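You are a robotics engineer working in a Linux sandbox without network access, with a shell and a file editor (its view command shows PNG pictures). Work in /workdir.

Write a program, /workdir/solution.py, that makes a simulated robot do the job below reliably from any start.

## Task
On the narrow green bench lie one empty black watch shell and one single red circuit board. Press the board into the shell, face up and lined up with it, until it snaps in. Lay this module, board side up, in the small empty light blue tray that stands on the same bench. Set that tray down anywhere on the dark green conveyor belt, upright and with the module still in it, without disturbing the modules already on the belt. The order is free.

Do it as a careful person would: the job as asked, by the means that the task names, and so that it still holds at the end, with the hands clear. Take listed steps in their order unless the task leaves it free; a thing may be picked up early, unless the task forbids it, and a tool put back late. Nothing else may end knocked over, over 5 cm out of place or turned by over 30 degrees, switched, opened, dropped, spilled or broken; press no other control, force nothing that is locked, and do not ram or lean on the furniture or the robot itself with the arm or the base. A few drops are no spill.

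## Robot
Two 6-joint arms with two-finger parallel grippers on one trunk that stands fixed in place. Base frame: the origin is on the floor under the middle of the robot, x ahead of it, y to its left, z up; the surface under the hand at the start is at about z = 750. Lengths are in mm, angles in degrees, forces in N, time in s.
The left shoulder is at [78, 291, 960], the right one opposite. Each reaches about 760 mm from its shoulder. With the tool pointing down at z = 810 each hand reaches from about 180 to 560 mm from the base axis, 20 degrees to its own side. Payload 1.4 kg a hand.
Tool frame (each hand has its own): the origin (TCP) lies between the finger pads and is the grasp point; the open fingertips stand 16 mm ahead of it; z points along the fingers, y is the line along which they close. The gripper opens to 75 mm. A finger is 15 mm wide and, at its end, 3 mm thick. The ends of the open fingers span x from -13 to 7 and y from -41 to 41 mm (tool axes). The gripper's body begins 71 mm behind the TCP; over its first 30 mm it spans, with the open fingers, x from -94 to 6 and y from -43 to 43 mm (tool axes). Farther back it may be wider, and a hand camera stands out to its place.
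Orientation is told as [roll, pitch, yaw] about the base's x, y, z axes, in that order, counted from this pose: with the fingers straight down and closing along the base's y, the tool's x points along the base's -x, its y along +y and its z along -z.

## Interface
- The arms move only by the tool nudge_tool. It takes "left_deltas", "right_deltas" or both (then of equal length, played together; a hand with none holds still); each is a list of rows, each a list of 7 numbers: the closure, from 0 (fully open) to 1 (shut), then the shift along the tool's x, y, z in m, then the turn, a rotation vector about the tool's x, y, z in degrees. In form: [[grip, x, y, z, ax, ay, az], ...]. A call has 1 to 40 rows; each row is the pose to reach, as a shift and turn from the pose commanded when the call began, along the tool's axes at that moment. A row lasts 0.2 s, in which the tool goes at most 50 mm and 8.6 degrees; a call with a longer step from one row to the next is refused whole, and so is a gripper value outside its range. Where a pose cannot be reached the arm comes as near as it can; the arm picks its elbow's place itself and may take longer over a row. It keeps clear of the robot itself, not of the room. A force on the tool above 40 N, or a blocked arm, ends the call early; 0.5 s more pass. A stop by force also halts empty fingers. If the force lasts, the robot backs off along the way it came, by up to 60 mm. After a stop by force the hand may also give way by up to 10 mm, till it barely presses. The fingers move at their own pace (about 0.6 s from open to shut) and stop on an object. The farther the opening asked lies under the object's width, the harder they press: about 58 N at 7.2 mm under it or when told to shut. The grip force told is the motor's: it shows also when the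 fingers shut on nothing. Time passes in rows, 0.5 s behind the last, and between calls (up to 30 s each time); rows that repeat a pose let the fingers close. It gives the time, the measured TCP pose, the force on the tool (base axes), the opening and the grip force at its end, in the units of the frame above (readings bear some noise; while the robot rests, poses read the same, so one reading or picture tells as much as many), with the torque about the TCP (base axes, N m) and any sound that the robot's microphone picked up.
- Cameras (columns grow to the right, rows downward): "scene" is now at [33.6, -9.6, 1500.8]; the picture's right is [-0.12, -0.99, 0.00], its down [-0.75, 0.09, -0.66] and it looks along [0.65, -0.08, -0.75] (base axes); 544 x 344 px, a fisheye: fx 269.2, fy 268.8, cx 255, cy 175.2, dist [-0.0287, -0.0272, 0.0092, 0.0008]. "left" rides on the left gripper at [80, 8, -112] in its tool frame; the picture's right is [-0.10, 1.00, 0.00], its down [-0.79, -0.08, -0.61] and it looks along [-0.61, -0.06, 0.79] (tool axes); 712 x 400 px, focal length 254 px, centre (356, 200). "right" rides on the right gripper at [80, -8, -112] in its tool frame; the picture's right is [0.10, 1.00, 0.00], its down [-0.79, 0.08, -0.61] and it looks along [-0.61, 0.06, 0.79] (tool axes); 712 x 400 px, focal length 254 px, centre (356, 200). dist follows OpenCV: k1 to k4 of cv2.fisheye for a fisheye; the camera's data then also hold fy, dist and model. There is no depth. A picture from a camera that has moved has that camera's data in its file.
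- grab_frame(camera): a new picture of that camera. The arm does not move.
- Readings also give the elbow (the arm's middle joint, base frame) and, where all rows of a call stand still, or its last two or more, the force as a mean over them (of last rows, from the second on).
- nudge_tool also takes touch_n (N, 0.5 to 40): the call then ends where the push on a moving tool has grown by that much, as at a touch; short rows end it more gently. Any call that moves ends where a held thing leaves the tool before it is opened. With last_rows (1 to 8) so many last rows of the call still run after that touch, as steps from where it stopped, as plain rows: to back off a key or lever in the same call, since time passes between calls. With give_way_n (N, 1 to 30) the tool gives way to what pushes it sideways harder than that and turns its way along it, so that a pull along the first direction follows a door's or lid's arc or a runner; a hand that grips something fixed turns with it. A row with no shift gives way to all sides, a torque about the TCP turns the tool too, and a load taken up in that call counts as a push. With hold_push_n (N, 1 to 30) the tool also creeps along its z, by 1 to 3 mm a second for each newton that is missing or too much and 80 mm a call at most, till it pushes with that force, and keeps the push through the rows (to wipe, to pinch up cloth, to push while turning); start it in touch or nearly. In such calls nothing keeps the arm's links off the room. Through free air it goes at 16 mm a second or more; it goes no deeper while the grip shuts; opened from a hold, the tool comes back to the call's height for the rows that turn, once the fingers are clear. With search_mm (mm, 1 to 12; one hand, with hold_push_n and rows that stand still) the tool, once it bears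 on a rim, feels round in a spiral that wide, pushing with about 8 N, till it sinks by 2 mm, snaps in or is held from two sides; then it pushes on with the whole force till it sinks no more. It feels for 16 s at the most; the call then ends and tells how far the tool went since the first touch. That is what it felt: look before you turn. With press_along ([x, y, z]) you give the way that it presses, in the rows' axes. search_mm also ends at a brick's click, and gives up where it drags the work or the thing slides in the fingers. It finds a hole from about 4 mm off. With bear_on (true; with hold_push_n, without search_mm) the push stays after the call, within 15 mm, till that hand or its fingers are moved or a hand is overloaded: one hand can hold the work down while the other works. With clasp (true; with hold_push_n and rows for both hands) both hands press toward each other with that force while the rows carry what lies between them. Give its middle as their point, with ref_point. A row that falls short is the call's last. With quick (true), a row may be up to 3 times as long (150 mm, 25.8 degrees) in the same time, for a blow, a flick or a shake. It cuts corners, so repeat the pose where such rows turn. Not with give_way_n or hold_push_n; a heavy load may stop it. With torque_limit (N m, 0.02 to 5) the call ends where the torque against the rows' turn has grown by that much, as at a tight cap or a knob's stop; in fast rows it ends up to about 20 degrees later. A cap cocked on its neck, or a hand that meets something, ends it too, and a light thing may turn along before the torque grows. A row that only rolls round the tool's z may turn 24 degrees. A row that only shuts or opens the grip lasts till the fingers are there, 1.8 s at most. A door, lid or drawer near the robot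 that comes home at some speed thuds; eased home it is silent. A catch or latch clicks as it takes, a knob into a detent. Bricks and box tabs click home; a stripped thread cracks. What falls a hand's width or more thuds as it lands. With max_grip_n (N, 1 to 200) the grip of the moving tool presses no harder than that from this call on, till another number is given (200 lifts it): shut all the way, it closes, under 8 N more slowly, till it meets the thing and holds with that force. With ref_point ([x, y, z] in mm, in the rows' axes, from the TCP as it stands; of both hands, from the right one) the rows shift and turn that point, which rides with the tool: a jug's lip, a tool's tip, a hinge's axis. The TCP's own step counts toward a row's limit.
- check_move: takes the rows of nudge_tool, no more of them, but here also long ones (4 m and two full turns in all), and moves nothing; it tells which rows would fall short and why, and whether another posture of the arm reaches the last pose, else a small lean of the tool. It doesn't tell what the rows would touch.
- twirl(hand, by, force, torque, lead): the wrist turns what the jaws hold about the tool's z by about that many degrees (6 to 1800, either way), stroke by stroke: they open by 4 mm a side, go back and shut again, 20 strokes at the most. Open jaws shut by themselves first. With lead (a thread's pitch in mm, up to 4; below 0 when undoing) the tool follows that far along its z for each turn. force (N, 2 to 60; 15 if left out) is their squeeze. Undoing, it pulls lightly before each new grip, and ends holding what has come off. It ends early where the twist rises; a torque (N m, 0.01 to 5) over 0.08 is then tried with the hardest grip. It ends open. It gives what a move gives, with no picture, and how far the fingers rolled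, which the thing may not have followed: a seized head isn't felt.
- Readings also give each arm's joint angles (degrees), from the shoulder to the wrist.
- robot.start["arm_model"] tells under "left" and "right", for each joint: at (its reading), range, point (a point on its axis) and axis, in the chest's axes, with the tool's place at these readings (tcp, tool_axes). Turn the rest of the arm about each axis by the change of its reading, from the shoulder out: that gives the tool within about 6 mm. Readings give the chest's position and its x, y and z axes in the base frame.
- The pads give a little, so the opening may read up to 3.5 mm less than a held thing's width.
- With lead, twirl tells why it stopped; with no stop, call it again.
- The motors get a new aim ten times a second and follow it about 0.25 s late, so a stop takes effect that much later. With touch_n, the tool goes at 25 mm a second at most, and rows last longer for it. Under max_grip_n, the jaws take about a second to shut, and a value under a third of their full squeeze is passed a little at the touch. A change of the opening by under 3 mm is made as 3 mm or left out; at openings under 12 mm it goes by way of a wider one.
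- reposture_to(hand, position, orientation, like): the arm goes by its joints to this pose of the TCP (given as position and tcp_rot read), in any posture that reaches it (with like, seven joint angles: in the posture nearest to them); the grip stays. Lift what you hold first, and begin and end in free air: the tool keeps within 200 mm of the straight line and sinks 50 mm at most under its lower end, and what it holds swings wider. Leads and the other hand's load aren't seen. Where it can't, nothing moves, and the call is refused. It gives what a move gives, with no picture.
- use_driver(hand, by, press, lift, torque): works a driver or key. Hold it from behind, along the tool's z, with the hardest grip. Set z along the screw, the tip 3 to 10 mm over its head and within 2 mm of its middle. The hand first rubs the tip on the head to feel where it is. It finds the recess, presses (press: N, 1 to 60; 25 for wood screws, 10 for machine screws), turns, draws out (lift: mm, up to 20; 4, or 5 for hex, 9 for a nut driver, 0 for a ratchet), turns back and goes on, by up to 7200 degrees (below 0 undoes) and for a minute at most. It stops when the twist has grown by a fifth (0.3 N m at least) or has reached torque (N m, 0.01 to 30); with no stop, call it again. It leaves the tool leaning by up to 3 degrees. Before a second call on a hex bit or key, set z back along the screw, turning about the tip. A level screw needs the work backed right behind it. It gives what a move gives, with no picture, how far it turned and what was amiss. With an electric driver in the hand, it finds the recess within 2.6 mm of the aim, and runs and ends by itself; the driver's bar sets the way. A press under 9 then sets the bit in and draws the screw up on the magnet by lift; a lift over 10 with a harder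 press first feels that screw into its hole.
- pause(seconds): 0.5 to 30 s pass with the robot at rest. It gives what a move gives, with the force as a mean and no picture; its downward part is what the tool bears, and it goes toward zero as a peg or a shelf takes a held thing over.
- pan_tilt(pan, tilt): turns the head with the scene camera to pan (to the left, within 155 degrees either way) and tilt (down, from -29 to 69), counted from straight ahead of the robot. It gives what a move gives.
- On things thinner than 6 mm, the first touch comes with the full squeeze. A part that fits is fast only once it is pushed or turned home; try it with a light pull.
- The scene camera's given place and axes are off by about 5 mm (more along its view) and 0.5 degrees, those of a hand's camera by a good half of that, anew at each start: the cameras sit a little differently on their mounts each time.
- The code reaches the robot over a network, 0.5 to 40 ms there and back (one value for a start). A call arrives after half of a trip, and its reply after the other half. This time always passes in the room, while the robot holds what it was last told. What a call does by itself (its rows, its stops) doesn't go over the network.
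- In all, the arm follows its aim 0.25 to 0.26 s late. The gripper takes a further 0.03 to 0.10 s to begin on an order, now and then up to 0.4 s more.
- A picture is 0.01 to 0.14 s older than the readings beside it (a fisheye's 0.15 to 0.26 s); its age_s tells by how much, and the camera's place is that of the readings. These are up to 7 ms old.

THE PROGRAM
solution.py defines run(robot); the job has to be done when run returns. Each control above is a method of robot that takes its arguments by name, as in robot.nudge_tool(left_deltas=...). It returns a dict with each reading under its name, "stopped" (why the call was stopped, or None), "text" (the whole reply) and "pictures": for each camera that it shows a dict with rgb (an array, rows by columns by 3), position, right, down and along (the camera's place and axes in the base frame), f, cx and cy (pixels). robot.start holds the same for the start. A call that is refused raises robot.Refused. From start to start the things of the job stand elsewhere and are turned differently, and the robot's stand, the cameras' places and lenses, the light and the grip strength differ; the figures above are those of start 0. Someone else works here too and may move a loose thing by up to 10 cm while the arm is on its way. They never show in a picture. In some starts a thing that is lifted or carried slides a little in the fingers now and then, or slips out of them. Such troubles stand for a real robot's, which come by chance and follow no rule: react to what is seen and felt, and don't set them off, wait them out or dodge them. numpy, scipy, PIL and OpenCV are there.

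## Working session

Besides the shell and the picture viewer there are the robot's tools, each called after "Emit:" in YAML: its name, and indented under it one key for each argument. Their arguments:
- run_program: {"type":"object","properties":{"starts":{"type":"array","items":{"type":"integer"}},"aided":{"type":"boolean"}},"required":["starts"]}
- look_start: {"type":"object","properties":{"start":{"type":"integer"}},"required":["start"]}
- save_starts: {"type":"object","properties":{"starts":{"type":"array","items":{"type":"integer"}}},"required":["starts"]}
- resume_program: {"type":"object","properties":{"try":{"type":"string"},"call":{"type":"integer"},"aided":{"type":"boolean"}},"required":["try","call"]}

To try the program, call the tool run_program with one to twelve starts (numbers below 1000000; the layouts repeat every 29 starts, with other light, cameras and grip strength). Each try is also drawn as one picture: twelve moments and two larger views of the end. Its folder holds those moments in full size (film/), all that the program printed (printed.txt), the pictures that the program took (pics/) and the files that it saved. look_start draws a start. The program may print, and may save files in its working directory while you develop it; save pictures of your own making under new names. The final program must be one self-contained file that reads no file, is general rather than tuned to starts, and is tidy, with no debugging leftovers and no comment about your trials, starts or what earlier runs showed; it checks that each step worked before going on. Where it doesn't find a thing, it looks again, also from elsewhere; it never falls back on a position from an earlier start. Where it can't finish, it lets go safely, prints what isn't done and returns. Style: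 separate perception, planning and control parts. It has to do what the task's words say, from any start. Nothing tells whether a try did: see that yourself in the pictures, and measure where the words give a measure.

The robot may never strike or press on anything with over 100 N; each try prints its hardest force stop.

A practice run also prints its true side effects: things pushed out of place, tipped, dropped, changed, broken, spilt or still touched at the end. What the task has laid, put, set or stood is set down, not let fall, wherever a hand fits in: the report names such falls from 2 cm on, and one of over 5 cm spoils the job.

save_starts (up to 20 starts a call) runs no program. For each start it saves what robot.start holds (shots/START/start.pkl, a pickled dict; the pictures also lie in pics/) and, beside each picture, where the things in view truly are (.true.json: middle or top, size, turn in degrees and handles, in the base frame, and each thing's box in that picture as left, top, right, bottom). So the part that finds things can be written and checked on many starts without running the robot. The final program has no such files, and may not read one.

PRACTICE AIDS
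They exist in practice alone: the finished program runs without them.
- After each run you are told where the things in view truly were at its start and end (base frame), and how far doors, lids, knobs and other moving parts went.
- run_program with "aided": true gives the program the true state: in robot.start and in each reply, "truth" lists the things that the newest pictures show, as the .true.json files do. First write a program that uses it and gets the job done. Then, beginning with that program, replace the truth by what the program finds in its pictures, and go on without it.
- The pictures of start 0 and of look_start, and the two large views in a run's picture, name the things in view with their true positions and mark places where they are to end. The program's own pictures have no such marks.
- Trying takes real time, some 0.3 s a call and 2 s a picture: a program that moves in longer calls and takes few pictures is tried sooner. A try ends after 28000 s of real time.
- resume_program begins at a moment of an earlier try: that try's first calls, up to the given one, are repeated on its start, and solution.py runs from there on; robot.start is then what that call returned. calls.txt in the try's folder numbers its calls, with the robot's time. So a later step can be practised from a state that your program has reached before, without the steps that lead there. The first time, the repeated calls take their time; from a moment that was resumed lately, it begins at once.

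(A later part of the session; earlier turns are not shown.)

```bash
cd /workdir; cat src/m_job.py
```

```text
# --------------------------------------------------------------------------------------
# Control: handling the things
# --------------------------------------------------------------------------------------

class Worker:
    """Looks, picks up, sets down, inserts and presses, with one arm at a time."""
    HEAD_POSES = ((0, 58), (14, 52), (-14, 64))
    OVER_TRAY = BENCH_Z + TRAY_SIZE[2] + 4

    def __init__(self, robot):
        self.robot, self.scene = robot, Scene()
        self.arms = {hand: Arm(robot, hand) for hand in HANDS}
        self.arm, self.load, self.held = None, None, None

    @property
    def planner(self):
        return Planner({hand: arm.chain for hand, arm in self.arms.items()}, self.scene.layout, self.scene.in_play())

    # Getting about

    def travel(self, goal, *ignored):
        """Take the working arm to a tool pose: high when it is empty, low when it carries something."""
        arm, planner = self.arm, self.planner
        poses, ease = planner.route(arm.hand, arm.pose, goal, planner.outfit(arm.gap, self.load, self.held),
                                    planner.obstacles(self.load, *ignored), BENCH_Z if self.load else self.OVER_TRAY)
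        if ease < -8:
            raise Trouble(f"there is no free way for the {arm.hand} arm")
        if poses:
            arm.follow(poses)

    def hover(self, tool, lifts):
        planner = self.planner
        points = planner.outfit(self.arm.gap, self.load, self.held)
        self.travel(planner.hover(self.arm.hand, tool, points, planner.obstacles(self.load), lifts))

    def park(self, arm):
        side = 1 if arm.hand == "left" else -1
        pose, self.arm = shift(200, 460 * side, 960) @ turn(z=30 * side) @ DOWN, arm
        if norm((arm.pose - pose)[:3, 3]) > 30:
            arm.get_in_step()
            self.travel(pose) if self.scene.layout else arm.move(pose)

    def use(self, hand):
        """Work with this hand, with the other one out of the way."""
        for other in self.arms.values():
            if other.hand != hand:
                self.park(other)
        self.arm = self.arms[hand]
        self.arm.get_in_step()
        return self.arm

    def take_up(self, hand):
        """Use a hand for fine work, which needs its camera's exact place."""
        arm = self.use(hand)
        for tool in [] if arm.calibrated else self.planner.lookouts(hand)[:12:4]:
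            self.travel(tool)
            if arm.calibrate():
                break
        return arm

    # Looking

    def head_photo(self):
        """The head camera's picture with the arms, and what they carry, masked out."""
        photo = photo_from(self.robot.grab_frame(camera="scene")["pictures"]["scene"])
        cube, clouds = at(rectangle(0, 0, 70, 70), -35, 35), []
        for arm in self.arms.values():
            shoulder, elbow, wrist, hub, axis = arm.chain.links(arm.chain.solve(arm.pose))
            links = [(shoulder, elbow), (elbow, wrist), (wrist, hub, hub + 56 * axis, arm.pose[:3, 3] / 3 + hub * 2 / 3)]
            clouds += [np.vstack([cube + place for place in link]) for link in links]
            clouds.append(apply(arm.pose, gripper_points(arm.gap)))
        if self.load:
            clouds.append(apply(self.arm.pose @ self.held, self.load.points))
        return photo.without(clouds, 5)

    def survey(self):
        """Find all the things, with the head from several sides and then, if need be, with the hands."""
        for arm in self.arms.values():
            self.park(arm)
        for pan, tilt in self.HEAD_POSES:
            self.robot.pan_tilt(pan=pan, tilt=tilt)
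            missing = self.scene.survey(self.head_photo())
            if not missing:
                return
        for thing in missing:
            if self.scene.layout is None or not self.scan_for(thing):
                raise Trouble(f"the {thing.name} is nowhere to be seen")

    def scan_for(self, thing):
        layout = self.scene.layout
        for y in (-220, -80, 80, 220):
            arm = self.use("right" if y < 0 else "left")
            for x in (layout.edge + 60, layout.edge + 150):
                self.travel(shift(x, y, 860) @ turn(y=-20) @ DOWN)
                if self.scene.spot(arm.photo(), thing, np.array([x + 30, y, BENCH_Z])):
                    return True
        return False

    def approach(self, thing, grasp, gap):
        """Bring the empty hand over a thing, and give the thing's exact pose."""
        arm = self.arm
        arm.grip(gap)
        self.hover(thing.pose @ grasp, (68, 56, 44, 32))
        self.scene.check(self.head_photo(), None)
        return self.scene.locate(arm.photo(), thing)

    def look_at_load(self, doubt=IN_HAND, softening=ShapeFit.WIDE):
        """See how the load sits in the fingers now. Gives the photo, with a small load masked out."""
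        photo = self.arm.photo()
        pose = refine(photo, self.load.shape, self.arm.pose @ self.held, doubt, softening).pose
        self.held = inv(self.arm.pose) @ pose
        return photo.without(clouds_of(self.load.shape, pose), 0)

    # Picking up and setting down

    def pick(self, thing, hand, grasp):
        arm = self.take_up(hand)
        pose = self.approach(thing, grasp, thing.opening)
        for lift, step in ((30, 12), (0, 6)) if thing is self.scene.tray else ((28, 12), (11, 5), (0, 3)):
            arm.move(pose @ shift(z=lift) @ grasp, step)
            pose = refine(arm.photo(), thing.shape, pose, CLOSE).pose
        miss = to_twist(inv(pose @ grasp) @ arm.pose)
        if norm(miss[:2]) > thing.play / 3 or miss[2] < -7:
            raise Trouble(f"the fingers did not get round the {thing.name}")
        arm.grip(0, thing.squeeze)
        self.load, self.held = thing, inv(arm.pose) @ pose
        if not self.is_holding():
            raise Trouble(f"the fingers missed the {thing.name}")
        arm.move(shift(z=20) @ arm.pose, 7)
        self.look_at_load()
        if not self.is_holding() or abs((self.held @ grasp)[2, 3]) > 9:
            raise Trouble(f"the {thing.name} did not come up with the hand")

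    def is_holding(self):
        return self.load is not None and self.arm.closure == 1 and 0.25 < self.arm.gap / self.load.width < 1.6

    def set_down(self, goal):
        arm, thing = self.arm, self.load
        arm.move(shift(z=12) @ goal @ inv(self.held), 6)
        arm.touch_down(34)
        self.let_go()
        thing.pose = levelled(arm.pose @ self.held, goal[2, 3])
        arm.move(shift(z=26) @ arm.pose, 9)

    def let_go(self):
        thing, self.load = self.load, None
        self.arm.grip(thing.opening)

    def carry(self, thing, plan):
        """Bring a thing to a place on the bench or the belt."""
        self.pick(thing, plan.hand, plan.grasp)
        self.travel(shift(z=22) @ plan.goal @ inv(self.held))
        self.scene.check(self.head_photo(), thing)
        self.look_at_load()
        self.set_down(plan.goal)

    def lay_in_tray(self, plan):
        module, tray = self.scene.module, self.scene.tray
        self.pick(module, plan.hand, plan.grasp)
        self.scene.check(self.head_photo(), module)
        self.travel(shift(z=58) @ plan.goal @ inv(self.held))
        place = inv(tray.pose) @ plan.goal
        pose = self.scene.locate(self.look_at_load(), tray)
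        self.arm.move(pose @ shift(z=54) @ place @ inv(self.held), 10)
        self.arm.move(pose @ shift(z=26) @ place @ inv(self.held), 10)
        self.set_down(refine(self.look_at_load(), TRAY, pose, TRACKED).pose @ place)
        module.pose = plan.goal

    # Assembling

    def insert(self):
        """Lower the board in the hand into the shell's pocket and let go of it."""
        arm, scene = self.arm, self.scene
        side = self.planner.viewings(arm.hand, scene.board, scene.shell, scene.shell.pose[None]).argmin()
        viewing = Planner.VIEWINGS[side]
        self.travel(scene.shell.pose @ viewing @ inv(self.held))
        scene.check(self.head_photo(), scene.board)
        shell = scene.locate(self.look_at_load(), scene.shell)
        for attempt in range(9):
            if attempt % 3 == 0:
                arm.move(shell @ viewing @ inv(self.held), 10)
                photo = self.look_at_load()
                shell, _ = fit_studs(photo, refine(photo, SHELL, shell, CLOSE).pose, CLOSE)
            shell, seated = self.lower_into(shell)
            if seated:
                self.let_go()
                scene.board.pose = scene.shell.pose
                arm.move(shift(z=22) @ arm.pose, 6)
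                return
            arm.move(shift(z=14) @ arm.pose, 4)
        raise Trouble("the board does not go into the shell")

    def track(self, shell):
        """The shell's pose now, with the board over it, and the board's twist away from its seat."""
        photo = self.look_at_load(SNUG, (1, 0, 0))
        pose, studs = fit_studs(photo, shell, TRACKED)
        if studs < 2:
            pose = refine(photo, SHELL, pose, (2, 2, 0.2, 0.1, 0.1, 1), ShapeFit.NARROW).pose
        return pose, to_twist(inv(pose) @ self.arm.pose @ self.held @ inv(SEATING))

    def lower_into(self, shell):
        """One try: steer while sinking, wait over the rim until all is in line, then go in."""
        arm = self.arm
        arm.move(shell @ shift(z=26) @ SEATING @ inv(self.held), 8)
        shell, _ = self.track(shell)
        arm.move(shell @ shift(z=16) @ SEATING @ inv(self.held), 3)
        free, pushed = arm.held_up, 0.0
        for _ in range(18):
            shell, offset = self.track(shell)
            height, sideways = offset[2], norm(offset[:2])
            if is_seated(offset) and (height < 1.6 or pushed > 8):
                return shell, True
            if pushed > 11 or arm.held_up - free > 9 or (pushed and height > 4.5 and sideways > 1.15):
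                break
            if pushed or height < 4.5 or (height < 10 and sideways < 0.55 and abs(offset[5]) < 1.2):
                down = 2.5
                pushed += down
            elif height < 7 and sideways > 1.15:
                break
            else:
                down = float(np.clip(height - 9.0, 0, 2.5))
            arm.creep(down, self.held @ inv(SEATING), shell)
        return shell, False

    def press(self):
        """Press the board home, if it lies in the pocket. False if it lies askew."""
        scene, module = self.scene, self.scene.module
        module.pose = scene.board.pose
        plan = self.planner.press(module, scene.shell, scene.board)
        arm = self.take_up(plan.hand)
        shell = self.approach(module, plan.grasp, 48)
        arm.move(shell @ shift(z=28) @ plan.grasp, 12)
        photo = arm.photo()
        shell, board = ShapeFit(photo, [Body(SHELL, shell, CLOSE),
                                        Body(SEATED_BOARD, shell @ shift(z=PCB_SEAT_Z + 1), IN_HAND)]).run().poses
        shell, _ = fit_studs(photo.without(clouds_of(SEATED_BOARD, board), 0), shell, (2, 2, 3, 1, 1, 2))
        if not is_seated(to_twist(inv(shell @ shift(z=PCB_SEAT_Z)) @ board), 1.5):
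            return False
        arm.grip(0)
        arm.move(shell @ shift(z=11) @ plan.grasp, 4)
        snaps = arm.snaps
        if not arm.touch_down(22):
            raise Trouble("the fingers found nothing to press")
        arm.push_until_snap(34)
        scene.snapped = arm.snaps > snaps
        arm.move(shift(z=24) @ arm.pose, 6)
        if not scene.snapped:
            raise Trouble("the board did not snap in")
        return True

    # When something has gone wrong

    def recover(self):
        """Set down what is still in the hand, and get the hand up and clear."""
        arm = self.arm
        if arm is None:
            return
        if self.load and not self.is_holding():
            self.let_go()
        if not arm.in_step:
            arm.send([shift(z=lift) @ arm.command for lift in (6, 12, 18)])
            arm.get_in_step()
        if self.load:
            self.look_at_load()
            self.load.pose = levelled(arm.pose @ self.held, BENCH_Z)
            spots, detour = self.planner.spots(self.load)
            spot = spots[(self.planner.access(self.load, arm.hand, inv(self.held), spots, True) + detour).argmin()]
            self.travel(shift(z=22) @ spot @ inv(self.held))
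            self.set_down(spot)


# --------------------------------------------------------------------------------------
# Control: the job
# --------------------------------------------------------------------------------------

class Job:
    """Takes the next step that the scene calls for, and looks afresh after any trouble."""
    MOST_STEPS = 30
    MOST_TROUBLES = 10

    def __init__(self, robot):
        self.worker, self.troubles = Worker(robot), (Trouble, robot.Refused)
        self.scene, self.module_laid, self.must_survey = self.worker.scene, False, True

    def left_to_do(self):
        scene = self.scene
        loaded = scene.snapped and scene.in_tray(scene.module)
        return [step for step, done in (("press the board into the shell", scene.snapped),
                                        ("lay the module in the tray", loaded),
                                        ("set the tray on the belt", loaded and scene.tray_on_belt())) if not done]

    def assemble(self):
        worker, scene = self.worker, self.scene
        if scene.board_on_shell():
            if not worker.press():
                worker.carry(scene.board, worker.planner.transfer(scene.board, *worker.planner.spots(scene.board)))
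            return
        hand, thing, plan = worker.planner.prepare(*scene.things)
        if thing:
            worker.carry(thing, plan)
        else:
            worker.pick(scene.board, hand, scene.board.grasps[0][0])
            worker.insert()

    def load_tray(self):
        worker, scene = self.worker, self.scene
        plan, last = worker.planner.next_move(scene.module, *worker.planner.in_tray(scene.module, scene.tray))
        if scene.in_tray(scene.module) and (plan.cost > 1.2 or not last):
            self.module_laid = True
        elif last:
            worker.lay_in_tray(plan)
            self.module_laid = self.must_survey = True
        else:
            worker.carry(scene.module, plan)

    def deliver(self):
        worker, scene = self.worker, self.scene
        plan, _ = worker.planner.next_move(scene.tray, *worker.planner.on_belt(scene.tray))
        scene.module.pose = None
        self.must_survey = True
        worker.carry(scene.tray, plan)

    def step(self):
        """One step further. True when all is done."""
        scene = self.scene
        if self.must_survey:
            self.worker.survey()
            self.must_survey = False
            self.module_laid = self.module_laid and scene.in_tray(scene.module)
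        if not scene.snapped:
            self.assemble()
        elif not self.module_laid:
            self.load_tray()
        elif not scene.tray_on_belt():
            self.deliver()
        else:
            return True
        return False

    def work(self):
        troubles = 0
        for _ in range(self.MOST_STEPS):
            try:
                if self.step():
                    print("Done: the tray stands on the belt with the module in it.")
                    return
            except self.troubles as trouble:
                print(f"Trouble: {trouble}")
                self.must_survey, troubles = True, troubles + 1
                self.clear_up()
                if troubles >= self.MOST_TROUBLES:
                    break
        print("Not done: " + "; ".join(self.left_to_do() or ["make sure that all is in place"]) + ".")

    def clear_up(self):
        for _ in range(3):
            try:
                self.worker.recover()
                return
            except self.troubles as trouble:
                print(f"Trouble while clearing up: {trouble}")


def run(robot):
    Job(robot).work()
```

```bash
cd /workdir; cat src/k_arm.py; cat src/i_scene.py
```

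```text
# --------------------------------------------------------------------------------------
# Control: one arm
# --------------------------------------------------------------------------------------

class Arm:
    """Moves one arm. Its joints trail their command by friction, so the command leads by as much."""
    MOST_ROWS = 20
    FRICTION_LAG = np.array([0.2, 0.55, 0.3, 0.3, 0.28, 0.2])
    STIFFNESS = np.array([80.0, 80.0, 80.0, 10.0, 10.0, 10.0]) * np.radians(1) ** 2 * 1000

    def __init__(self, robot, hand):
        self.robot, self.hand, self.reading = robot, hand, robot.start
        self.chain = Chain(robot.start["arm_model"][hand], np.array(robot.start["chest position"]))
        self.mount, self.calibrated, self.snaps = nominal_mount(hand), False, 0
        self.closure = 1 - min(self.gap, FULL_GAP) / FULL_GAP
        self.command, self.in_step = self.pose, False

    @property
    def pose(self):
        return shift(*self._read("position")) @ turn(*self._read("tcp_rot")) @ DOWN

    @property
    def gap(self):
        return self._read("finger_gap")

    def _read(self, name):
        return self.reading[f"{self.hand}_{name}"]

    def picture(self):
        return self.robot.grab_frame(camera=self.hand)["pictures"][self.hand]

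    def photo(self):
        return hand_photo(self.picture(), self.pose, self.mount, self.gap)

    def calibrate(self):
        """Find the camera's place from pictures of the fingertips. True if that worked."""
        shots = []
        for gap in (62, 45, 29):
            self.grip(gap)
            shots.append((self.picture(), self.gap))
        mount = fit_mount(shots, self.mount)
        if mount is not None:
            self.mount, self.calibrated = mount, True
        return self.calibrated

    def get_in_step(self):
        """Give an absolute command, so that it is known exactly. Only in free air."""
        if not self.in_step:
            self.command = self.pose
            self.reading = self.robot.reposture_to(hand=self.hand, position=self._read("position"),
                                                   orientation=self._read("tcp_rot"))
            self.in_step = True

    def send(self, commands, **options):
        """Play commanded poses, one to a row, with more rows where a step is too long for one."""
        steps = []
        for first, last in zip([self.command, *commands], commands):
            twist = to_twist(inv(first) @ last)
            count = int(max(norm(twist[:3]) / 46, norm(twist[3:]) / 8.2)) + 1
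            steps += [first @ from_twist(twist * row / count) for row in range(1, count + 1)]
        for first in range(0, len(steps), self.MOST_ROWS):
            batch = steps[first:first + self.MOST_ROWS]
            twists = [to_twist(inv(self.command) @ pose) * ([0.001] * 3 + [1] * 3) for pose in batch]
            rows = [[float(self.closure)] + twist.tolist() for twist in twists]
            self.reading = self.robot.nudge_tool(**{f"{self.hand}_deltas": rows}, **options)
            self.command = batch[-1]
            self.snaps += any("snap" in line for line in self.reading["text"].splitlines() if "heard" in line)
            if self.reading["stopped"] or "out of reach" in self.reading["text"]:
                self.command, self.in_step = self.pose, False
                raise Trouble(self.reading["stopped"] or f"the {self.hand} arm fell short")

    def follow(self, poses):
        """Pass through poses, leading each joint in the way that it has to go."""
        joints = self.chain.solve(self.pose)
        lead, commands = self.chain.solve(self.command) - joints, []
        for wanted in self.chain.solve(np.array(poses)):
            way, share = np.sign(wanted - joints), np.clip(np.abs(wanted - joints) / 0.12, 0, 1)
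            lead += share * (way * np.clip(way * lead, self.FRICTION_LAG, 2.5 * self.FRICTION_LAG) - lead)
            commands.append(self.chain.forward(wanted + lead))
            joints = wanted
        self.send(commands)

    def move(self, goal, step=35.0):
        """Go along a straight line, by so many mm in a row."""
        self.follow(self.chain.line(self.pose, goal, step))

    def _ramp(self, joints, rows=3):
        first = self.chain.solve(self.command)
        self.send([self.chain.forward(first + (joints - first) * (row + 1) / rows) for row in range(rows)])

    def _slopes(self, held, axes):
        """How a frame on the tool shifts and turns along some axes, for a degree of each joint."""
        joints = self.chain.solve(self.pose)
        origin = shift(*(self.pose @ held - axes)[:3, 3]) @ axes
        riding = inv(self.chain.forward(joints)) @ origin
        return np.array([to_twist(inv(origin) @ self.chain.forward(joints + 0.1 * probe) @ riding) / 0.1
                         for probe in np.eye(6)]).T

    def creep(self, down, held, goal):
        """Sink a little with shoulder and elbow, and steer a held frame toward a goal with the wrist.

        No heavy joint has to turn back for this, so none sticks or jumps.
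        """
        sideways, change = [0, 1, 5], np.zeros(6)
        error = -to_twist(inv(goal) @ self.pose @ held)[sideways]
        change[1:3] = np.linalg.lstsq(self._slopes(held, np.eye(4))[:3, 1:3], [0, 0, -down], rcond=None)[0]
        change[3:] = np.clip(0.7 * np.linalg.solve(self._slopes(held, goal)[sideways, 3:], error), -0.8, 0.8)
        command = self.chain.solve(self.command)
        lead, way = command - self.chain.solve(self.pose), np.sign(change)
        least = self.FRICTION_LAG * [0, 1, 1, 0.5, 0.5, 0.5]
        slack = way * np.maximum(least - way * lead, 0) * np.clip(np.abs(change) / 0.12, 0, 1)
        self._ramp(command + change + slack)

    @property
    def held_up(self):
        """How far the hand stays above its command."""
        return self.pose[2, 3] - self.command[2, 3]

    def touch_down(self, most):
        """Go on downward in small steps until the hand no longer follows. False if it touched nothing."""
        self.move(shift(z=-2) @ self.pose)
        heights = [self.pose[2, 3]]
        for _ in range(int(most / 2.5) + 3):
            self.send([shift(z=-1.25 * row) @ self.command for row in (1, 2)])
            heights.append(self.pose[2, 3])
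            if len(heights) > 3 and heights[-4] - heights[-1] < 2.0:
                self.send([shift(z=4) @ self.command])
                return True
        return False

    def push_until_snap(self, most):
        """Press straight down with the fingertips, harder and harder, and ease off again."""
        per_newton = -self._slopes(shift(z=TIP_Z), np.eye(4))[2] / self.STIFFNESS
        relaxed, snaps = self.chain.solve(self.command), self.snaps
        for force in np.arange(3.0, most, 3.0):
            self._ramp(relaxed + force * per_newton)
            if self.snaps > snaps:
                break
        self._ramp(relaxed, rows=6)

    def grip(self, gap, force=200):
        self.closure = float(np.clip(1 - gap / FULL_GAP, 0, 1))
        self.send([self.command], max_grip_n=force)


# --------------------------------------------------------------------------------------
# Perception: where the things are
# --------------------------------------------------------------------------------------

LIKE_ENOUGH = 0.68
ROUGH, CLOSE, TRACKED = (6, 6, 12, 4, 4, 8), (4, 4, 4, 2, 2, 4), (3, 3, 1.2, 0.2, 0.2, 1.2)
IN_HAND, SNUG = (3, 3, 3, 4, 4, 4), (1, 1, 1, 1, 1, 1)


def clouds_of(shape, pose):
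    """The clouds of points whose hulls hide what a board or module hides, with its wires."""
    wires = [at(rectangle(-6, 16, 8, 12), 3, 7), at(rectangle(19, 1, 10, 10), 3, 7)]
    return [apply(pose, points) for points in [layer[1] for layer in shape] + wires]


def is_seated(offset, leeway=0.6):
    """Whether the board lies in the shell's pocket, from its twist away from where it snaps in."""
    return norm(offset[:2]) < 1.0 + leeway and offset[2] < 2.9 + leeway and norm(offset[3:5]) < 6.5 and abs(offset[5]) < 4


class Scene:
    """What is known of the things of the job."""

    def __init__(self):
        self.things = self.shell, self.board, self.module, self.tray = make_things()
        self.layout, self.snapped = None, False

    def in_play(self):
        return [self.tray, self.module] if self.snapped else [self.tray, self.board, self.shell]

    def in_tray(self, thing):
        if thing is self.tray or thing.pose is None or self.tray.pose is None:
            return False
        return (np.abs((inv(self.tray.pose) @ thing.pose)[:2, 3]) < TRAY_FLOOR[:2] / 2 + 5).all()

    def board_on_shell(self):
        if self.board.pose is None or self.shell.pose is None:
            return False
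        points = np.vstack([self.board.points, [0, 0, 4]])
        return distance_to(self.shell.boxes(), apply(self.board.pose, points)).min() < 1

    def tray_on_belt(self):
        base = apply(self.tray.pose, at(rectangle(0, 0, *TRAY_FLOOR[:2] + 8), 0))
        return base[:, 0].min() > self.layout.belt + 6

    def ground_under(self, thing):
        return is_blue if self.in_tray(thing) else is_green

    def survey(self, photo):
        """Find everything in a picture of the whole bench. Gives the things that are not in it."""
        first = self.layout is None
        layout = Layout(photo) if first else self.layout
        middle, missing = np.array([(layout.edge + layout.rail) / 2, 0, BENCH_Z]), []
        for thing in self.in_play():
            pose = self._find(photo, thing, layout, middle)
            if pose is not None:
                unmoved = thing is not self.tray and thing.pose is not None and apart(pose, thing.pose) < 12
                thing.pose = shift(*pose[:3, 3]) @ turn(z=yaw_of(thing.pose if unmoved else pose))
                if thing is self.tray and first:
                    layout.add_tall_things(photo.without([apply(pose, thing.points)], 3))
                if not (thing is self.tray and self.snapped):
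                    photo = photo.without([apply(pose, corners_of(thing.shape))], 2)
            elif not (thing is self.shell and self.board_on_shell()):
                missing.append(thing)
                if thing is self.tray:
                    return missing
        if first:
            layout.add_low_things(photo)
            self.layout = layout
        return missing

    def _find(self, photo, thing, layout, middle):
        if thing is self.tray:
            pose, _ = search(photo, TRAY, middle + [100, 0, 0], (230, layout.WIDTH), allowed=layout.outside_bins)
            pose, likeness = search(photo, TRAY, pose[:3, 3], 30)
            return pose if likeness > LIKE_ENOUGH else None
        if thing is self.module:
            pose, likeness = search(photo, MODULE, self.tray.pose[:3, 3] + [0, 0, TRAY_FLOOR[2]], 70, is_blue,
                                    lambda x, y: distance_to([Box(self.tray.pose, TRAY_FLOOR / 2)],
                                                             np.dstack([x, y, 0 * x + BENCH_Z])) < 5)
            if likeness > LIKE_ENOUGH:
                return pose
            photo = photo.without([apply(self.tray.pose, corners_of(TRAY))], 2)
        pose, likeness = search(photo, thing.shape, middle, (160, layout.WIDTH),
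                                allowed=lambda x, y: layout.on_bench(x, y, -30) & (x > layout.edge))
        return pose if likeness > LIKE_ENOUGH else None

    def spot(self, photo, thing, near):
        """Look for a thing on the bench in a hand's picture. True if it is there."""
        others = [apply(other.pose, other.points) for other in self.in_play()
                  if other is not thing and other.pose is not None]
        pose, likeness = search(photo.without(others, 8), thing.shape, near, 130,
                                allowed=self.layout.on_bench)
        if likeness > LIKE_ENOUGH:
            thing.pose = pose
        return likeness > LIKE_ENOUGH

    def check(self, photo, load):
        """Make sure that nothing that the head camera sees has been moved."""
        if load is not self.tray:
            core = photo.hull(apply(self.tray.pose, at(rectangle(0, 0, *TRAY_FLOOR[:2]), 12, 36)))
            if (is_green(photo.rgb) & core & photo.free).sum() > 0.08 * core.sum():
                raise Trouble("the tray is no longer where it was")
            photo = photo.without([apply(self.tray.pose, corners_of(TRAY))], 2)
        lying = [thing for thing in self.in_play()[1:]
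                 if thing is not load and thing.pose is not None and not self.in_tray(thing)]
        if not self.snapped and load is not self.board and self.board_on_shell():
            lying.remove(self.shell)
        for thing in lying:
            if photo.free[photo.hull(apply(thing.pose, corners_of(thing.shape)), 2)].mean() < 0.95:
                continue
            others = [apply(other.pose, corners_of(other.shape)) for other in lying if other is not thing]
            pose, likeness = search(photo.without(others), thing.shape, thing.pose[:3, 3], 60)
            if likeness < 0.6 or apart(pose, thing.pose) > 28:
                raise Trouble(f"the {thing.name} is no longer where it was")

    def locate(self, photo, thing):
        """The exact pose of a thing in a hand's picture. It has to lie about as it was thought to."""
        if thing is self.tray:
            pose, likeness = slide_tray(photo, thing.pose)
        else:
            pose, likeness = search(photo, thing.shape, thing.pose[:3, 3], 45, self.ground_under(thing))
        if likeness < 0.55 or apart(pose, thing.pose) > 38:
            raise Trouble(f"the {thing.name} is not under the hand")
        pose = refine(photo, thing.shape, pose, ROUGH).pose
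        if abs(wrap(yaw_of(pose) - yaw_of(thing.pose))) > 20:
            thing.pose = thing.pose @ turn(z=yaw_of(pose) - yaw_of(thing.pose))
            raise Trouble(f"the {thing.name} is turned another way")
        return pose
```

```bash
cd /workdir; cat src/a_common.py src/b_shapes.py src/g_things.py src/h_plan.py
```

```text
"""Press a circuit board into a watch shell, lay the module in the tray, set the tray on the belt.

Lengths are in mm, angles in degrees and poses are 4 x 4 matrices.
"""
from dataclasses import dataclass, field, replace
from itertools import combinations, product

import cv2
import numpy as np
from scipy.optimize import least_squares
from scipy.spatial.transform import Rotation
from scipy.special import ndtr

BENCH_Z = 750.0
BELT_Z = 746.0
TIP_Z = 16.0
FULL_GAP = 75.0
HANDS = ("right", "left")


class Trouble(Exception):
    """A step did not work out."""


# --------------------------------------------------------------------------------------
# Geometry
# --------------------------------------------------------------------------------------

def shift(x=0.0, y=0.0, z=0.0):
    pose = np.eye(4)
    pose[:3, 3] = x, y, z
    return pose


def turn(x=0.0, y=0.0, z=0.0):
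    """A turn about the fixed x, y and z axes, in that order."""
    pose = np.eye(4)
    pose[:3, :3] = Rotation.from_euler("xyz", [x, y, z], degrees=True).as_matrix()
    return pose


def from_twist(twist):
    """The pose for a shift and a rotation vector."""
    pose = shift(*twist[:3])
    pose[:3, :3] = Rotation.from_rotvec(twist[3:], degrees=True).as_matrix()
    return pose


def to_twist(pose):
    return np.r_[pose[:3, 3], Rotation.from_matrix(pose[:3, :3]).as_rotvec(degrees=True)]


def inv(pose):
    return np.linalg.inv(pose)


def apply(pose, points):
    return np.asarray(points, float) @ pose[:3, :3].T + pose[:3, 3]


def yaw_of(pose):
    return float(np.degrees(np.arctan2(pose[1, 0], pose[0, 0])))


def tilt_of(pose):
    return float(np.degrees(np.arccos(np.clip(pose[2, 2], -1, 1))))


def levelled(pose, height):
    return shift(pose[0, 3], pose[1, 3], height) @ turn(z=yaw_of(pose))


def apart(first, second):
    """The level distance between two poses."""
    return norm(first[:2, 3] - second[:2, 3])


def wrap(angle, period=360.0):
    return (angle + period / 2) % period - period / 2


def norm(vector):
    return float(np.linalg.norm(vector))


def rectangle(x, y, length, width):
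    return np.array([[-1, -1], [1, -1], [1, 1], [-1, 1]]) * [length / 2, width / 2] + [x, y]


def disc(x, y, radius, corners=10):
    angle = np.arange(corners) * 2 * np.pi / corners
    return np.c_[np.cos(angle), np.sin(angle)] * radius + [x, y]


def rounded(length, width, radius):
    arcs = []
    for quarter, side in enumerate([(1, 1), (-1, 1), (-1, -1), (1, -1)]):
        angle = (np.linspace(0, 1, 4) + quarter) * np.pi / 2
        middle = np.array(side) * [length / 2 - radius, width / 2 - radius]
        arcs.append(np.c_[np.cos(angle), np.sin(angle)] * radius + middle)
    return np.vstack(arcs)


def at(outline, *heights):
    """The points of a flat outline at one or more heights."""
    return np.vstack([np.c_[outline, np.full(len(outline), z)] for z in heights])


DOWN = turn(y=180)


# --------------------------------------------------------------------------------------
# Perception: the shapes of the things
# --------------------------------------------------------------------------------------
# A shape is a list of convex layers (material, points, role), painted first to last.
# Layers with the role "inside" show only through the layer with the role "window".

STUDS = at(rectangle(0, 0, 33.0, 26.9), 8.83)
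PCB_SEAT_Z = 4.5
CELL = shift(32.0, 1.55, 1.07) @ turn(-1.8, 7.0, 8.25)
CELL_SIZE = np.array([19.2, 16.7, 3.75])
MOTOR = shift(-6.3, 22.7, 4.85) @ turn(x=23.5)
BOARD_AT_REST = shift(z=3.3) @ turn(0.5, -2.2)
TRAY_SIZE = np.array([176.0, 112.0, 48.0])
TRAY_FLOOR = np.array([140.0, 76.0, 4.0])
TRAY_SLOPE = 15.0


def shell_shape():
    """Origin under the middle; x points away from the orange patch."""
    top, opening = rounded(37.3, 31.3, 6.3), rounded(34.7, 28.8, 4.5)
    body = np.vstack([at(rounded(38.1, 31.6, 6.3), 0), at(rounded(38.9, 33.0, 6.3), 6.2), at(top, 8.5)])
    layers = [("wall", body, ""), ("rim", at(top, 8.5), ""), ("inner", at(opening, 8.5), "window"),
              ("floor", at(opening, 1.5), "inside"),
              ("display", at(rectangle(0, 0, 27.6, 21.55), 2.7), "inside"),
              ("patch", at(rectangle(-8.77, 0, 7.8, 12.15), 2.8), "inside")]
    layers += [(f"glue{j}", at(rectangle(0, 13.05 * j, 24.4, 1.8), 4.0), "inside") for j in (-1, 1)]
    layers += [(f"stud{index}", at(disc(x, y, 0.9), z), "") for index, (x, y, z) in enumerate(STUDS)]
    return layers


def board_shape(role=""):
    """Origin on the middle of the red face; x points to the battery cell."""
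    outline = np.array([[-16, -13.05], [16, -13.05], [16, 13.05], [-10.95, 13.05], [-16, 8.0]])
    pads = rectangle(-2.04, -4.06, 15.5, 3.76)
    parts = [("pcb", at(outline, -0.8, 0)), ("pink", at(rectangle(10.9, 6.8, 8.5, 3.85), 0)),
             ("print", at(rectangle(5.54, -1.68, 6.6, 2.2), 0))]
    for x, y in ((-13.24, -10.24), (12.26, 10.38), (-13.17, 10.12)):
        parts += [("ring", at(disc(x, y, 1.46), 0)), ("hole", at(disc(x, y, 0.6, 6), 0))]
    parts += [("chip", at(rectangle(-1.8, 1.58, 5.0, 5.0), 0, 0.5)),
              ("chip", at(rectangle(7.73, -6.73, 2.55, 2.55), 0, 0.6)),
              ("plug", at(rectangle(-12.64, -0.97, 2.74, 11.35), 0, 1.67)),
              ("plug", at(rectangle(-1.64, -9.89, 7.3, 2.6), 0, 1.53)),
              ("chip", at(pads, 0, 1.45)), ("pads", at(pads, 1.45)),
              ("can", at(rectangle(4.18, 7.23, 3.07, 3.07), 0, 1.0)),
              ("can", at(rectangle(11.18, 5.17, 3.6, 4.36), 0, 2.2)),
              ("blob", at(disc(12.83, -0.22, 2.67), 1.07))]
    cell = rectangle(0, 0, *CELL_SIZE[:2])
    return [(material, points, role) for material, points in parts] + [
        ("cell side", apply(CELL, at(cell, -CELL_SIZE[2], 0)), ""),
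        ("cell", apply(CELL, at(cell, 0)), ""),
        ("tape", apply(CELL, at(rectangle(-6.98, 0, 5.24, CELL_SIZE[1]), 0)), ""),
        ("motor side", apply(MOTOR, at(disc(0, 0, 4.34, 12), -2.7, 0)), ""),
        ("motor", apply(MOTOR, at(disc(0, 0, 3.94, 12), 0)), "")]


def tray_shape():
    """Origin under the middle; x runs along the long side."""
    body = np.vstack([at(rounded(148, 84, 3), 0), at(rounded(168, 104, 3), 43)])
    return [("tray side", body, ""), ("lip", at(rounded(*TRAY_SIZE[:2], 8), 43, 47.5), ""),
            ("tray wall", at(rounded(164, 100, 2), TRAY_SIZE[2]), "window"),
            ("tray floor", at(rectangle(0, 0, *TRAY_FLOOR[:2]), TRAY_FLOOR[2]), "inside")]


def placed(shape, pose):
    return [(material, apply(pose, points), role) for material, points, role in shape]


def finger_section(gap, side, levels):
    """Corners of a piece of finger; a level is (tool z, far x, thickness)."""
    return np.array([[x, side * (gap / 2 + y), z]
                     for z, far, thick in levels for x in (7.0, far) for y in (0.5, 0.5 + thick)])


FINGER_LEVELS = [(TIP_Z, -4.5, 2.15), (-10.0, -28.0, 6.75), (-60.0, -94.0, 24.0)]


def fingertip_shape(gap):
    return [(f"finger{side}", finger_section(gap, side, FINGER_LEVELS[:2]), "") for side in (-1, 1)]


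def corners_of(shape):
    return np.vstack([points for _, points, _ in shape])


SHELL, TRAY, SEATED_BOARD = shell_shape(), tray_shape(), board_shape("inside")
BOARD = placed(board_shape(), BOARD_AT_REST)
MODULE = SHELL + placed(SEATED_BOARD, shift(z=PCB_SEAT_Z))

COLOURS = {material: np.array(colour, float) for colour, materials in [
    ((15, 20, 18), "wall, inner, floor"), ((45, 48, 48), "rim, motor, cell side"),
    ((125, 122, 135), "display, glue-1, glue1, motor side"), ((183, 131, 71), "patch, ring"),
    ((235, 220, 170), "stud0, stud1, stud2, stud3"), ((180, 80, 88), "pcb"),
    ((215, 160, 160), "pink, hole"), ((80, 36, 38), "chip"), ((223, 171, 123), "pads"),
    ((240, 238, 238), "plug, print, can, cell"), ((116, 146, 194), "blob"), ((230, 206, 77), "tape"),
    ((5, 100, 170), "tray side"), ((15, 135, 235), "lip, tray wall"), ((45, 140, 240), "tray floor"),
] for material in materials.split(", ")}


# --------------------------------------------------------------------------------------
# Planning: the things of the job, and where to take hold of them
# --------------------------------------------------------------------------------------

def outline_points(corners, spacing, *heights):
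    """Points along the edges of a polygon, at some heights."""
    sides = [np.linspace(first, last, int(np.ceil(norm(last - first) / spacing)), endpoint=False)
             for first, last in zip(corners, np.roll(corners, -1, 0))]
    return at(np.vstack(sides), *heights)


@dataclass(eq=False)
class Thing:
    """A loose thing. Its origin lies on the ground; pose is None while it has not been seen.

    The grasps are poses of the tool in its frame, each with a cost. Held, it leaves the fingers
    open by about width; they come to it opened by play more.
    """
    name: str
    shape: list
    grasps: list
    width: float
    play: float
    squeeze: float
    walls: list = None
    pose: np.ndarray = None

    def __post_init__(self):
        corners = corners_of(self.shape)
        bounds = Box.between(corners.min(0), corners.max(0))
        self.walls = self.walls or [bounds]
        self.opening = self.width + self.play
        self.points = outline_points(rectangle(*bounds.pose[:2, 3], *2 * bounds.half[:2]),
                                     max(bounds.half[0] / 3, 16), 0, corners[:, 2].max())

    def boxes(self):
        return [] if self.pose is None else [Box(self.pose @ wall.pose, wall.half) for wall in self.walls]


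def pinch(place, yaw, height):
    """Fingers pointing down, their tips over a place. At yaw 0 the camera is on the side of -x."""
    return shift(*place, height) @ turn(z=yaw) @ shift(1.25, 0, TIP_Z) @ DOWN


SEATING = shift(z=PCB_SEAT_Z) @ inv(BOARD_AT_REST)
CELL_YAW = yaw_of(CELL)
CELL_GRASPS = [(pinch(CELL[:2, 3], CELL_YAW, 1.0), 0.0),
               (pinch(apply(CELL, [2.5, 0, 0])[:2], CELL_YAW + 180, 1.0), 0.15)]
PRESSES = [(pinch((0, 0), yaw, PCB_SEAT_Z + 2.5), cost)
           for yaw, cost in ((0, 0.0), (180, 0.05), (90, 0.05), (-90, 0.05))]


def make_things():
    """The shell, the board, the module that they become, and the tray."""
    shell = Thing("shell", SHELL, [(pinch((0, 0), yaw, 3.0), 0.0) for yaw in (0, 90, 180, -90)], 35.5, 19, 12)
    board = Thing("board", BOARD, CELL_GRASPS, 16, 13, 20)
    module = Thing("module", MODULE, [(SEATING @ grasp, cost) for grasp, cost in CELL_GRASPS], 16, 13, 20)
    walls, grasps = [], []
    for yaw in (0, 90, 180, -90):
        out, length = TRAY_SIZE[:2] if yaw % 180 == 0 else TRAY_SIZE[1::-1]
        lip = turn(z=yaw) @ shift(out / 2 - 3.5, 0, TRAY_SIZE[2] - 5) @ turn(y=TRAY_SLOPE)
        walls.append(Box(lip @ shift(z=-19), np.array([3, length / 2, 25])))
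        leans = ((0, 0.0), (18, 0.02)) if length > out else ((0, 0.1),)
        grasps += [(lip @ turn(z=side) @ turn(y=lean) @ DOWN, cost) for side in (-90, 90) for lean, cost in leans]
    return shell, board, module, Thing("tray", TRAY, grasps, 6.5, 28, 30, walls)


def gripper_points(gap):
    """Points on the outside of the gripper and its camera, in the tool frame."""
    levels, fars, thicks = np.array(FINGER_LEVELS[::-1]).T
    points = []
    for z in (TIP_Z, 5, -10, -26, -43, -60):
        far, y = np.interp(z, levels, fars), gap / 2 + np.interp(z, levels, thicks)
        points += [(x, side * y, z) for x in np.linspace(7, far, 2 + int(-far / 35)) for side in (-1, 1)]
    body = outline_points(rectangle(-44, 0, 100, 120), 50, -75)
    return np.vstack([points, body, outline_points(rectangle(70, 0, 70, 56), 40, -100)])


# --------------------------------------------------------------------------------------
# Planning: clearance, routes and the choice of hand, grasp and place
# --------------------------------------------------------------------------------------

@dataclass
class Plan:
    """Which hand takes a thing how, the pose to bring it to, and how awkward all that is."""
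    hand: str
    grasp: np.ndarray
    goal: np.ndarray
    cost: float


def distance_to(boxes, points):
    """From points to the nearest box; negative inside of one."""
    points, nearest = points.astype(np.float32), np.full(points.shape[:-1], 100.0, np.float32)
    for box in boxes:
        frame = inv(box.pose).astype(np.float32)
        near = np.abs(points[..., 1] - box.pose[1, 3]) < np.abs(box.pose[1, :3]) @ box.half + 70
        beyond = np.abs(points[near] @ frame[:3, :3].T + frame[:3, 3]) - box.half.astype(np.float32)
        gaps = np.sqrt((np.maximum(beyond, 0) ** 2).sum(-1)) + np.minimum(beyond.max(-1), 0)
        nearest[near] = np.minimum(nearest[near], gaps)
    return nearest


def arm_balls(chain, joints):
    """The middles of the balls that make up an arm from the elbow on."""
    _, elbow, wrist, hub, axis = chain.links(joints)
    return np.stack([elbow + share * (wrist - elbow) for share in np.linspace(0, 1, 9)]
                    + [hub + length * axis for length in (0, 28, 56)], -2)


def unease(ease):
    """A cost that is 1 with no room at all and fades with more of it."""
    return np.exp(-np.maximum(ease, -40) / 6.0)


def grid_poses(xs, ys, yaws, height):
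    turns = [turn(z=yaw) for yaw in yaws]
    return np.array([shift(x, y, height) @ turned for x in xs for y in ys for turned in turns])


class Planner:
    """Chooses moves by their ease: the least room, in mm, to any obstacle or limit of the arm."""
    ARM_RADIUS = 35.0
    AMPLE = 20.0
    EXTRA_MOVE = 0.3
    TOO_AWKWARD = 2.5
    VIEWINGS = np.array([shift(0, y, 28) @ SEATING for y in (46, -60)])
    BODY = [Box.between((-100, -437, 733), (175, 437, 858)),
            Box.between((0, 250, 858), (110, 350, 1012)), Box.between((0, -350, 858), (110, -250, 1012))]

    def __init__(self, chains, layout, things):
        self.chains, self.layout, self.things = chains, layout, things

    def obstacles(self, *ignored):
        return self.layout.boxes + [box for thing in self.things if thing not in ignored for box in thing.boxes()]

    def ease(self, hand, tools, points, boxes):
        """The ease of tool poses; the points, in the tool frame, are the gripper and its load."""
        chain = self.chains[hand]
        joints = chain.solve(tools)
        ease = np.minimum(chain.slack(joints) - 2, 0.6 * (joints[..., 2] - 20))
        possible = ease > -5
        tools, balls = tools[possible], arm_balls(chain, joints[possible])
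        places = points @ np.swapaxes(tools[:, :3, :3], 1, 2) + tools[:, None, :3, 3]
        room = np.minimum(distance_to(boxes + self.BODY, places).min(-1),
                          distance_to(boxes, balls).min(-1) - self.ARM_RADIUS)
        ease[possible] = np.minimum(ease[possible], room)
        return np.where(possible, ease, -40)

    @staticmethod
    def outfit(gap, thing=None, held=None):
        """The points of the gripper and of what it holds."""
        return gripper_points(gap) if thing is None else np.vstack([gripper_points(gap), apply(held, thing.points)])

    def access(self, thing, hand, grasp, poses, loaded, ignored=()):
        """The cost of coming down to a thing at some poses, or of coming down with it."""
        lifts = np.array([shift(z=lift) for lift in ((0, 22) if thing.shape is TRAY else (0, 28, 56))])
        points = self.outfit(thing.opening, thing if loaded else None, inv(grasp))
        boxes = self.obstacles(thing, *ignored)
        return unease(self.ease(hand, lifts[:, None] @ poses @ grasp, points, boxes).min(0))

    def table(self, thing, poses, loaded, ignored=()):
        """The access costs by hand and grasp (rows) and by pose (columns)."""
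        return np.array([self.access(thing, hand, grasp, poses, loaded, ignored) + cost / 2
                         for hand in HANDS for grasp, cost in thing.grasps])

    def transfer(self, thing, goals, goal_costs=0.0):
        """The best way to bring a thing to one of the goals in one go."""
        costs = self.table(thing, thing.pose[None], False) + self.table(thing, goals, True) + goal_costs
        row, column = np.unravel_index(costs.argmin(), costs.shape)
        hand, grasp = divmod(row, len(thing.grasps))
        return Plan(HANDS[hand], thing.grasps[grasp][0], goals[column], float(costs[row, column]))

    def onward(self, thing, spots, goals, goal_costs=0.0, ignored=()):
        """For each spot, the cost of bringing a thing from there to one of the goals."""
        arrival = (self.table(thing, goals, True, ignored) + goal_costs).min(1, keepdims=True)
        return (self.table(thing, spots, False, ignored) + arrival).min(0)

    def spots(self, thing):
        """Poses on the bench, and a cost for being far from where the thing is."""
        margin = 75 if thing.shape is TRAY else 62
        poses = grid_poses(np.linspace(self.layout.edge + margin, self.layout.rail - margin + 15, 4),
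                           np.arange(-300, 301, 30), range(-180, 180, 30), BENCH_Z)
        turned = np.abs(wrap(np.array([yaw_of(pose) for pose in poses]) - yaw_of(thing.pose)))
        return poses, np.linalg.norm(poses[:, :2, 3] - thing.pose[:2, 3], axis=1) / 3000 + turned / 4000

    def next_move(self, thing, goals, goal_costs=0.0):
        """A move to a goal or, if that is much better, to a spot from which to go on: (plan, is it the last)."""
        direct = self.transfer(thing, goals, goal_costs)
        if direct.cost > 2 * self.EXTRA_MOVE:
            spots, detour = self.spots(thing)
            relay = self.transfer(thing, spots, detour + self.onward(thing, spots, goals, goal_costs))
            if relay.cost + self.EXTRA_MOVE < direct.cost:
                return relay, False
        return direct, True

    def in_tray(self, module, tray):
        """Poses of the module on the tray's floor, with a cost for lying off its middle."""
        middle = inv(shift(*module.walls[0].pose[:2, 3]))
        places = [(x, yaw) for x in (-10, 0, 10, 20) for yaw in (-15, 0, 15)]
        poses = [tray.pose @ turn(z=end) @ shift(-x, 0, TRAY_FLOOR[2]) @ turn(z=yaw) @ middle
                 for end in (0, 180) for x, yaw in places]
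        return np.array(poses), np.array([abs(x) / 600 for x, _ in places] * 2)

    def on_belt(self, tray):
        """Poses of the tray wholly on the belt, with a cost for being near its edge or far away."""
        poses, costs = [], []
        for yaw in range(-180, 180, 10):
            depth = np.abs(turn(z=yaw)[0, :2]) @ TRAY_SIZE[:2] / 2
            for margin, cost in ((14, 0.12), (22, 0.04), (30, 0.0)):
                for y in range(-360, 361, 30):
                    poses.append(shift(self.layout.belt + depth + margin, y, BELT_Z) @ turn(z=yaw))
                    costs.append(cost + abs(y - tray.pose[1, 3]) / 5000)
        return np.array(poses), np.array(costs)

    def viewings(self, hand, board, shell, sites):
        """For either side of the shell at some sites, the cost of holding the board there to see the shell."""
        return np.array([self.access(board, hand, board.grasps[0][0], shift(z=-20) @ sites @ pose, True, (shell,))
                         for pose in self.VIEWINGS]) * [[1.0], [1.2]]

    def insertion(self, hand, board, shell, sites):
        """The cost of putting the board into the shell at some sites."""
        return np.maximum(self.access(board, hand, board.grasps[0][0], sites @ SEATING, True, (shell,)),
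                          self.viewings(hand, board, shell, sites).min(0))

    def prepare(self, shell, board, module, tray):
        """The hand for the assembly, and a move that it needs first: (hand, thing, plan) or (hand, None, None)."""
        grasp = board.grasps[0][0]
        picks = {hand: self.access(board, hand, grasp, board.pose[None], False, (shell,))[0] for hand in HANDS}
        spots, detour = self.spots(shell)
        sites = np.concatenate([shell.pose[None], spots])
        onward = self.onward(module, sites, *self.in_tray(module, tray), ignored=(shell, board))
        costs = {hand: self.insertion(hand, board, shell, sites) + min(picks[hand], 1.0)
                 + np.minimum(onward, onward.min() + 0.8 * self.EXTRA_MOVE) for hand in HANDS}
        hand = min(HANDS, key=lambda hand: costs[hand].min())
        blocking = self.access(board, hand, grasp, board.pose[None], False)[0] - picks[hand]
        plan = self.transfer(shell, spots, detour + costs[hand][1:])
        if plan.cost + self.EXTRA_MOVE < costs[hand][0] + blocking:
            return hand, shell, plan
        if picks[hand] > 2 * self.EXTRA_MOVE:
            spots, detour = self.spots(board)
            plan = self.transfer(board, spots, detour + self.access(board, hand, grasp, spots, False))
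            if plan.cost < picks[hand] + 0.5:
                return hand, board, plan
        return hand, None, None

    def press(self, module, *parts):
        """The hand and the pose of its shut fingers, in the module's frame, for pressing the board home."""
        plans = [Plan(hand, pose, module.pose,
                      cost + 0.05 * HANDS.index(hand) + self.access(module, hand, pose, module.pose[None], False, parts)[0])
                 for hand in HANDS for pose, cost in PRESSES]
        return min(plans, key=lambda plan: plan.cost)

    def lookouts(self, hand):
        """Tool poses, best first, from which the camera sees its fingertips against the bare bench."""
        x = (self.layout.edge + self.layout.rail) / 2
        places = grid_poses((x - 35, x, x + 35), range(-300, 301, 30), [0], BENCH_Z)
        tools = places @ pinch((-45, 0), 0, 70)
        backdrop = at(np.array(list(product((-35, 0, 35), (-70, -35, 0, 35, 70)))), 0)
        bare = distance_to(self.obstacles(), places[:, None, :3, 3] + backdrop).min(-1)
        ease = self.ease(hand, tools, gripper_points(FULL_GAP), self.obstacles())
        away = np.abs(tools[:, 1, 3] - self.chains[hand].foot[1])
        return tools[np.argsort(3 * unease(ease) + np.exp(-bare / 12) + away / 3000)]

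    def hover(self, hand, tool, points, boxes, lifts):
        """The first of some lifts over a tool pose that leaves room, or else the one that leaves most."""
        poses = np.array([shift(z=lift) @ tool for lift in lifts])
        return poses[np.minimum(self.ease(hand, poses, points, boxes), 12).argmax()]

    def route(self, hand, start, goal, points, boxes, floor):
        """Poses from start to goal, as low as the obstacles and a floor over the bench allow: (poses, ease).

        Where the straight way is tight, it takes one that bends toward the robot.
        """
        chain = self.chains[hand]
        boxes = boxes + [Box.between((0, -2000, 0), (2000, 2000, BENCH_Z)),
                         Box.between((0, -2000, 0), (self.layout.rail - 30, 2000, floor))]
        line = [start] + chain.line(start, goal, 25)
        ways = [(line, 0.0)]
        for pull in (0, 40, 90):
            for share in (0.5, 0.2, 0.8, 0.0, 1.0):
                bend = line[round(share * (len(line) - 1))].copy()
                bend[0, 3] = min(start[0, 3], goal[0, 3]) - pull
                ways.append(([start] + chain.line(start, bend, 25) + chain.line(bend, goal, 25), 0.03 + pull / 500))
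        best = None
        for way, cost in ways:
            if best is None or cost < best[0]:
                poses, ease = self._lifted(hand, np.array(way), points, boxes)
                cost += unease(ease).max() + 0.1 * np.maximum(unease(ease) - unease(self.AMPLE), 0).sum()
                if best is None or cost < best[0]:
                    best = cost, poses, ease.min()
        corners = [start, *best[1], goal]
        return [pose for first, last in zip(corners, corners[1:])
                for pose in chain.line(first, last, 32, 7.5) if not np.allclose(first, last)], best[2]

    def _lifted(self, hand, poses, points, boxes):
        """The poses of a way, each raised as far as it or its neighbours need, and their ease."""
        lifts, steps = np.arange(0, 131, 6.0), np.arange(len(poses))
        eases = self.ease(hand, np.array([shift(z=lift) for lift in lifts])[:, None] @ poses, points, boxes)
        needed = lifts[(np.minimum(eases, self.AMPLE) - 0.05 * lifts[:, None]).argmax(0)]
        poses[:, 2, 3] += (needed - 14 * np.abs(steps[:, None] - steps)).max(1)
        return poses, self.ease(hand, poses, points, boxes)
```

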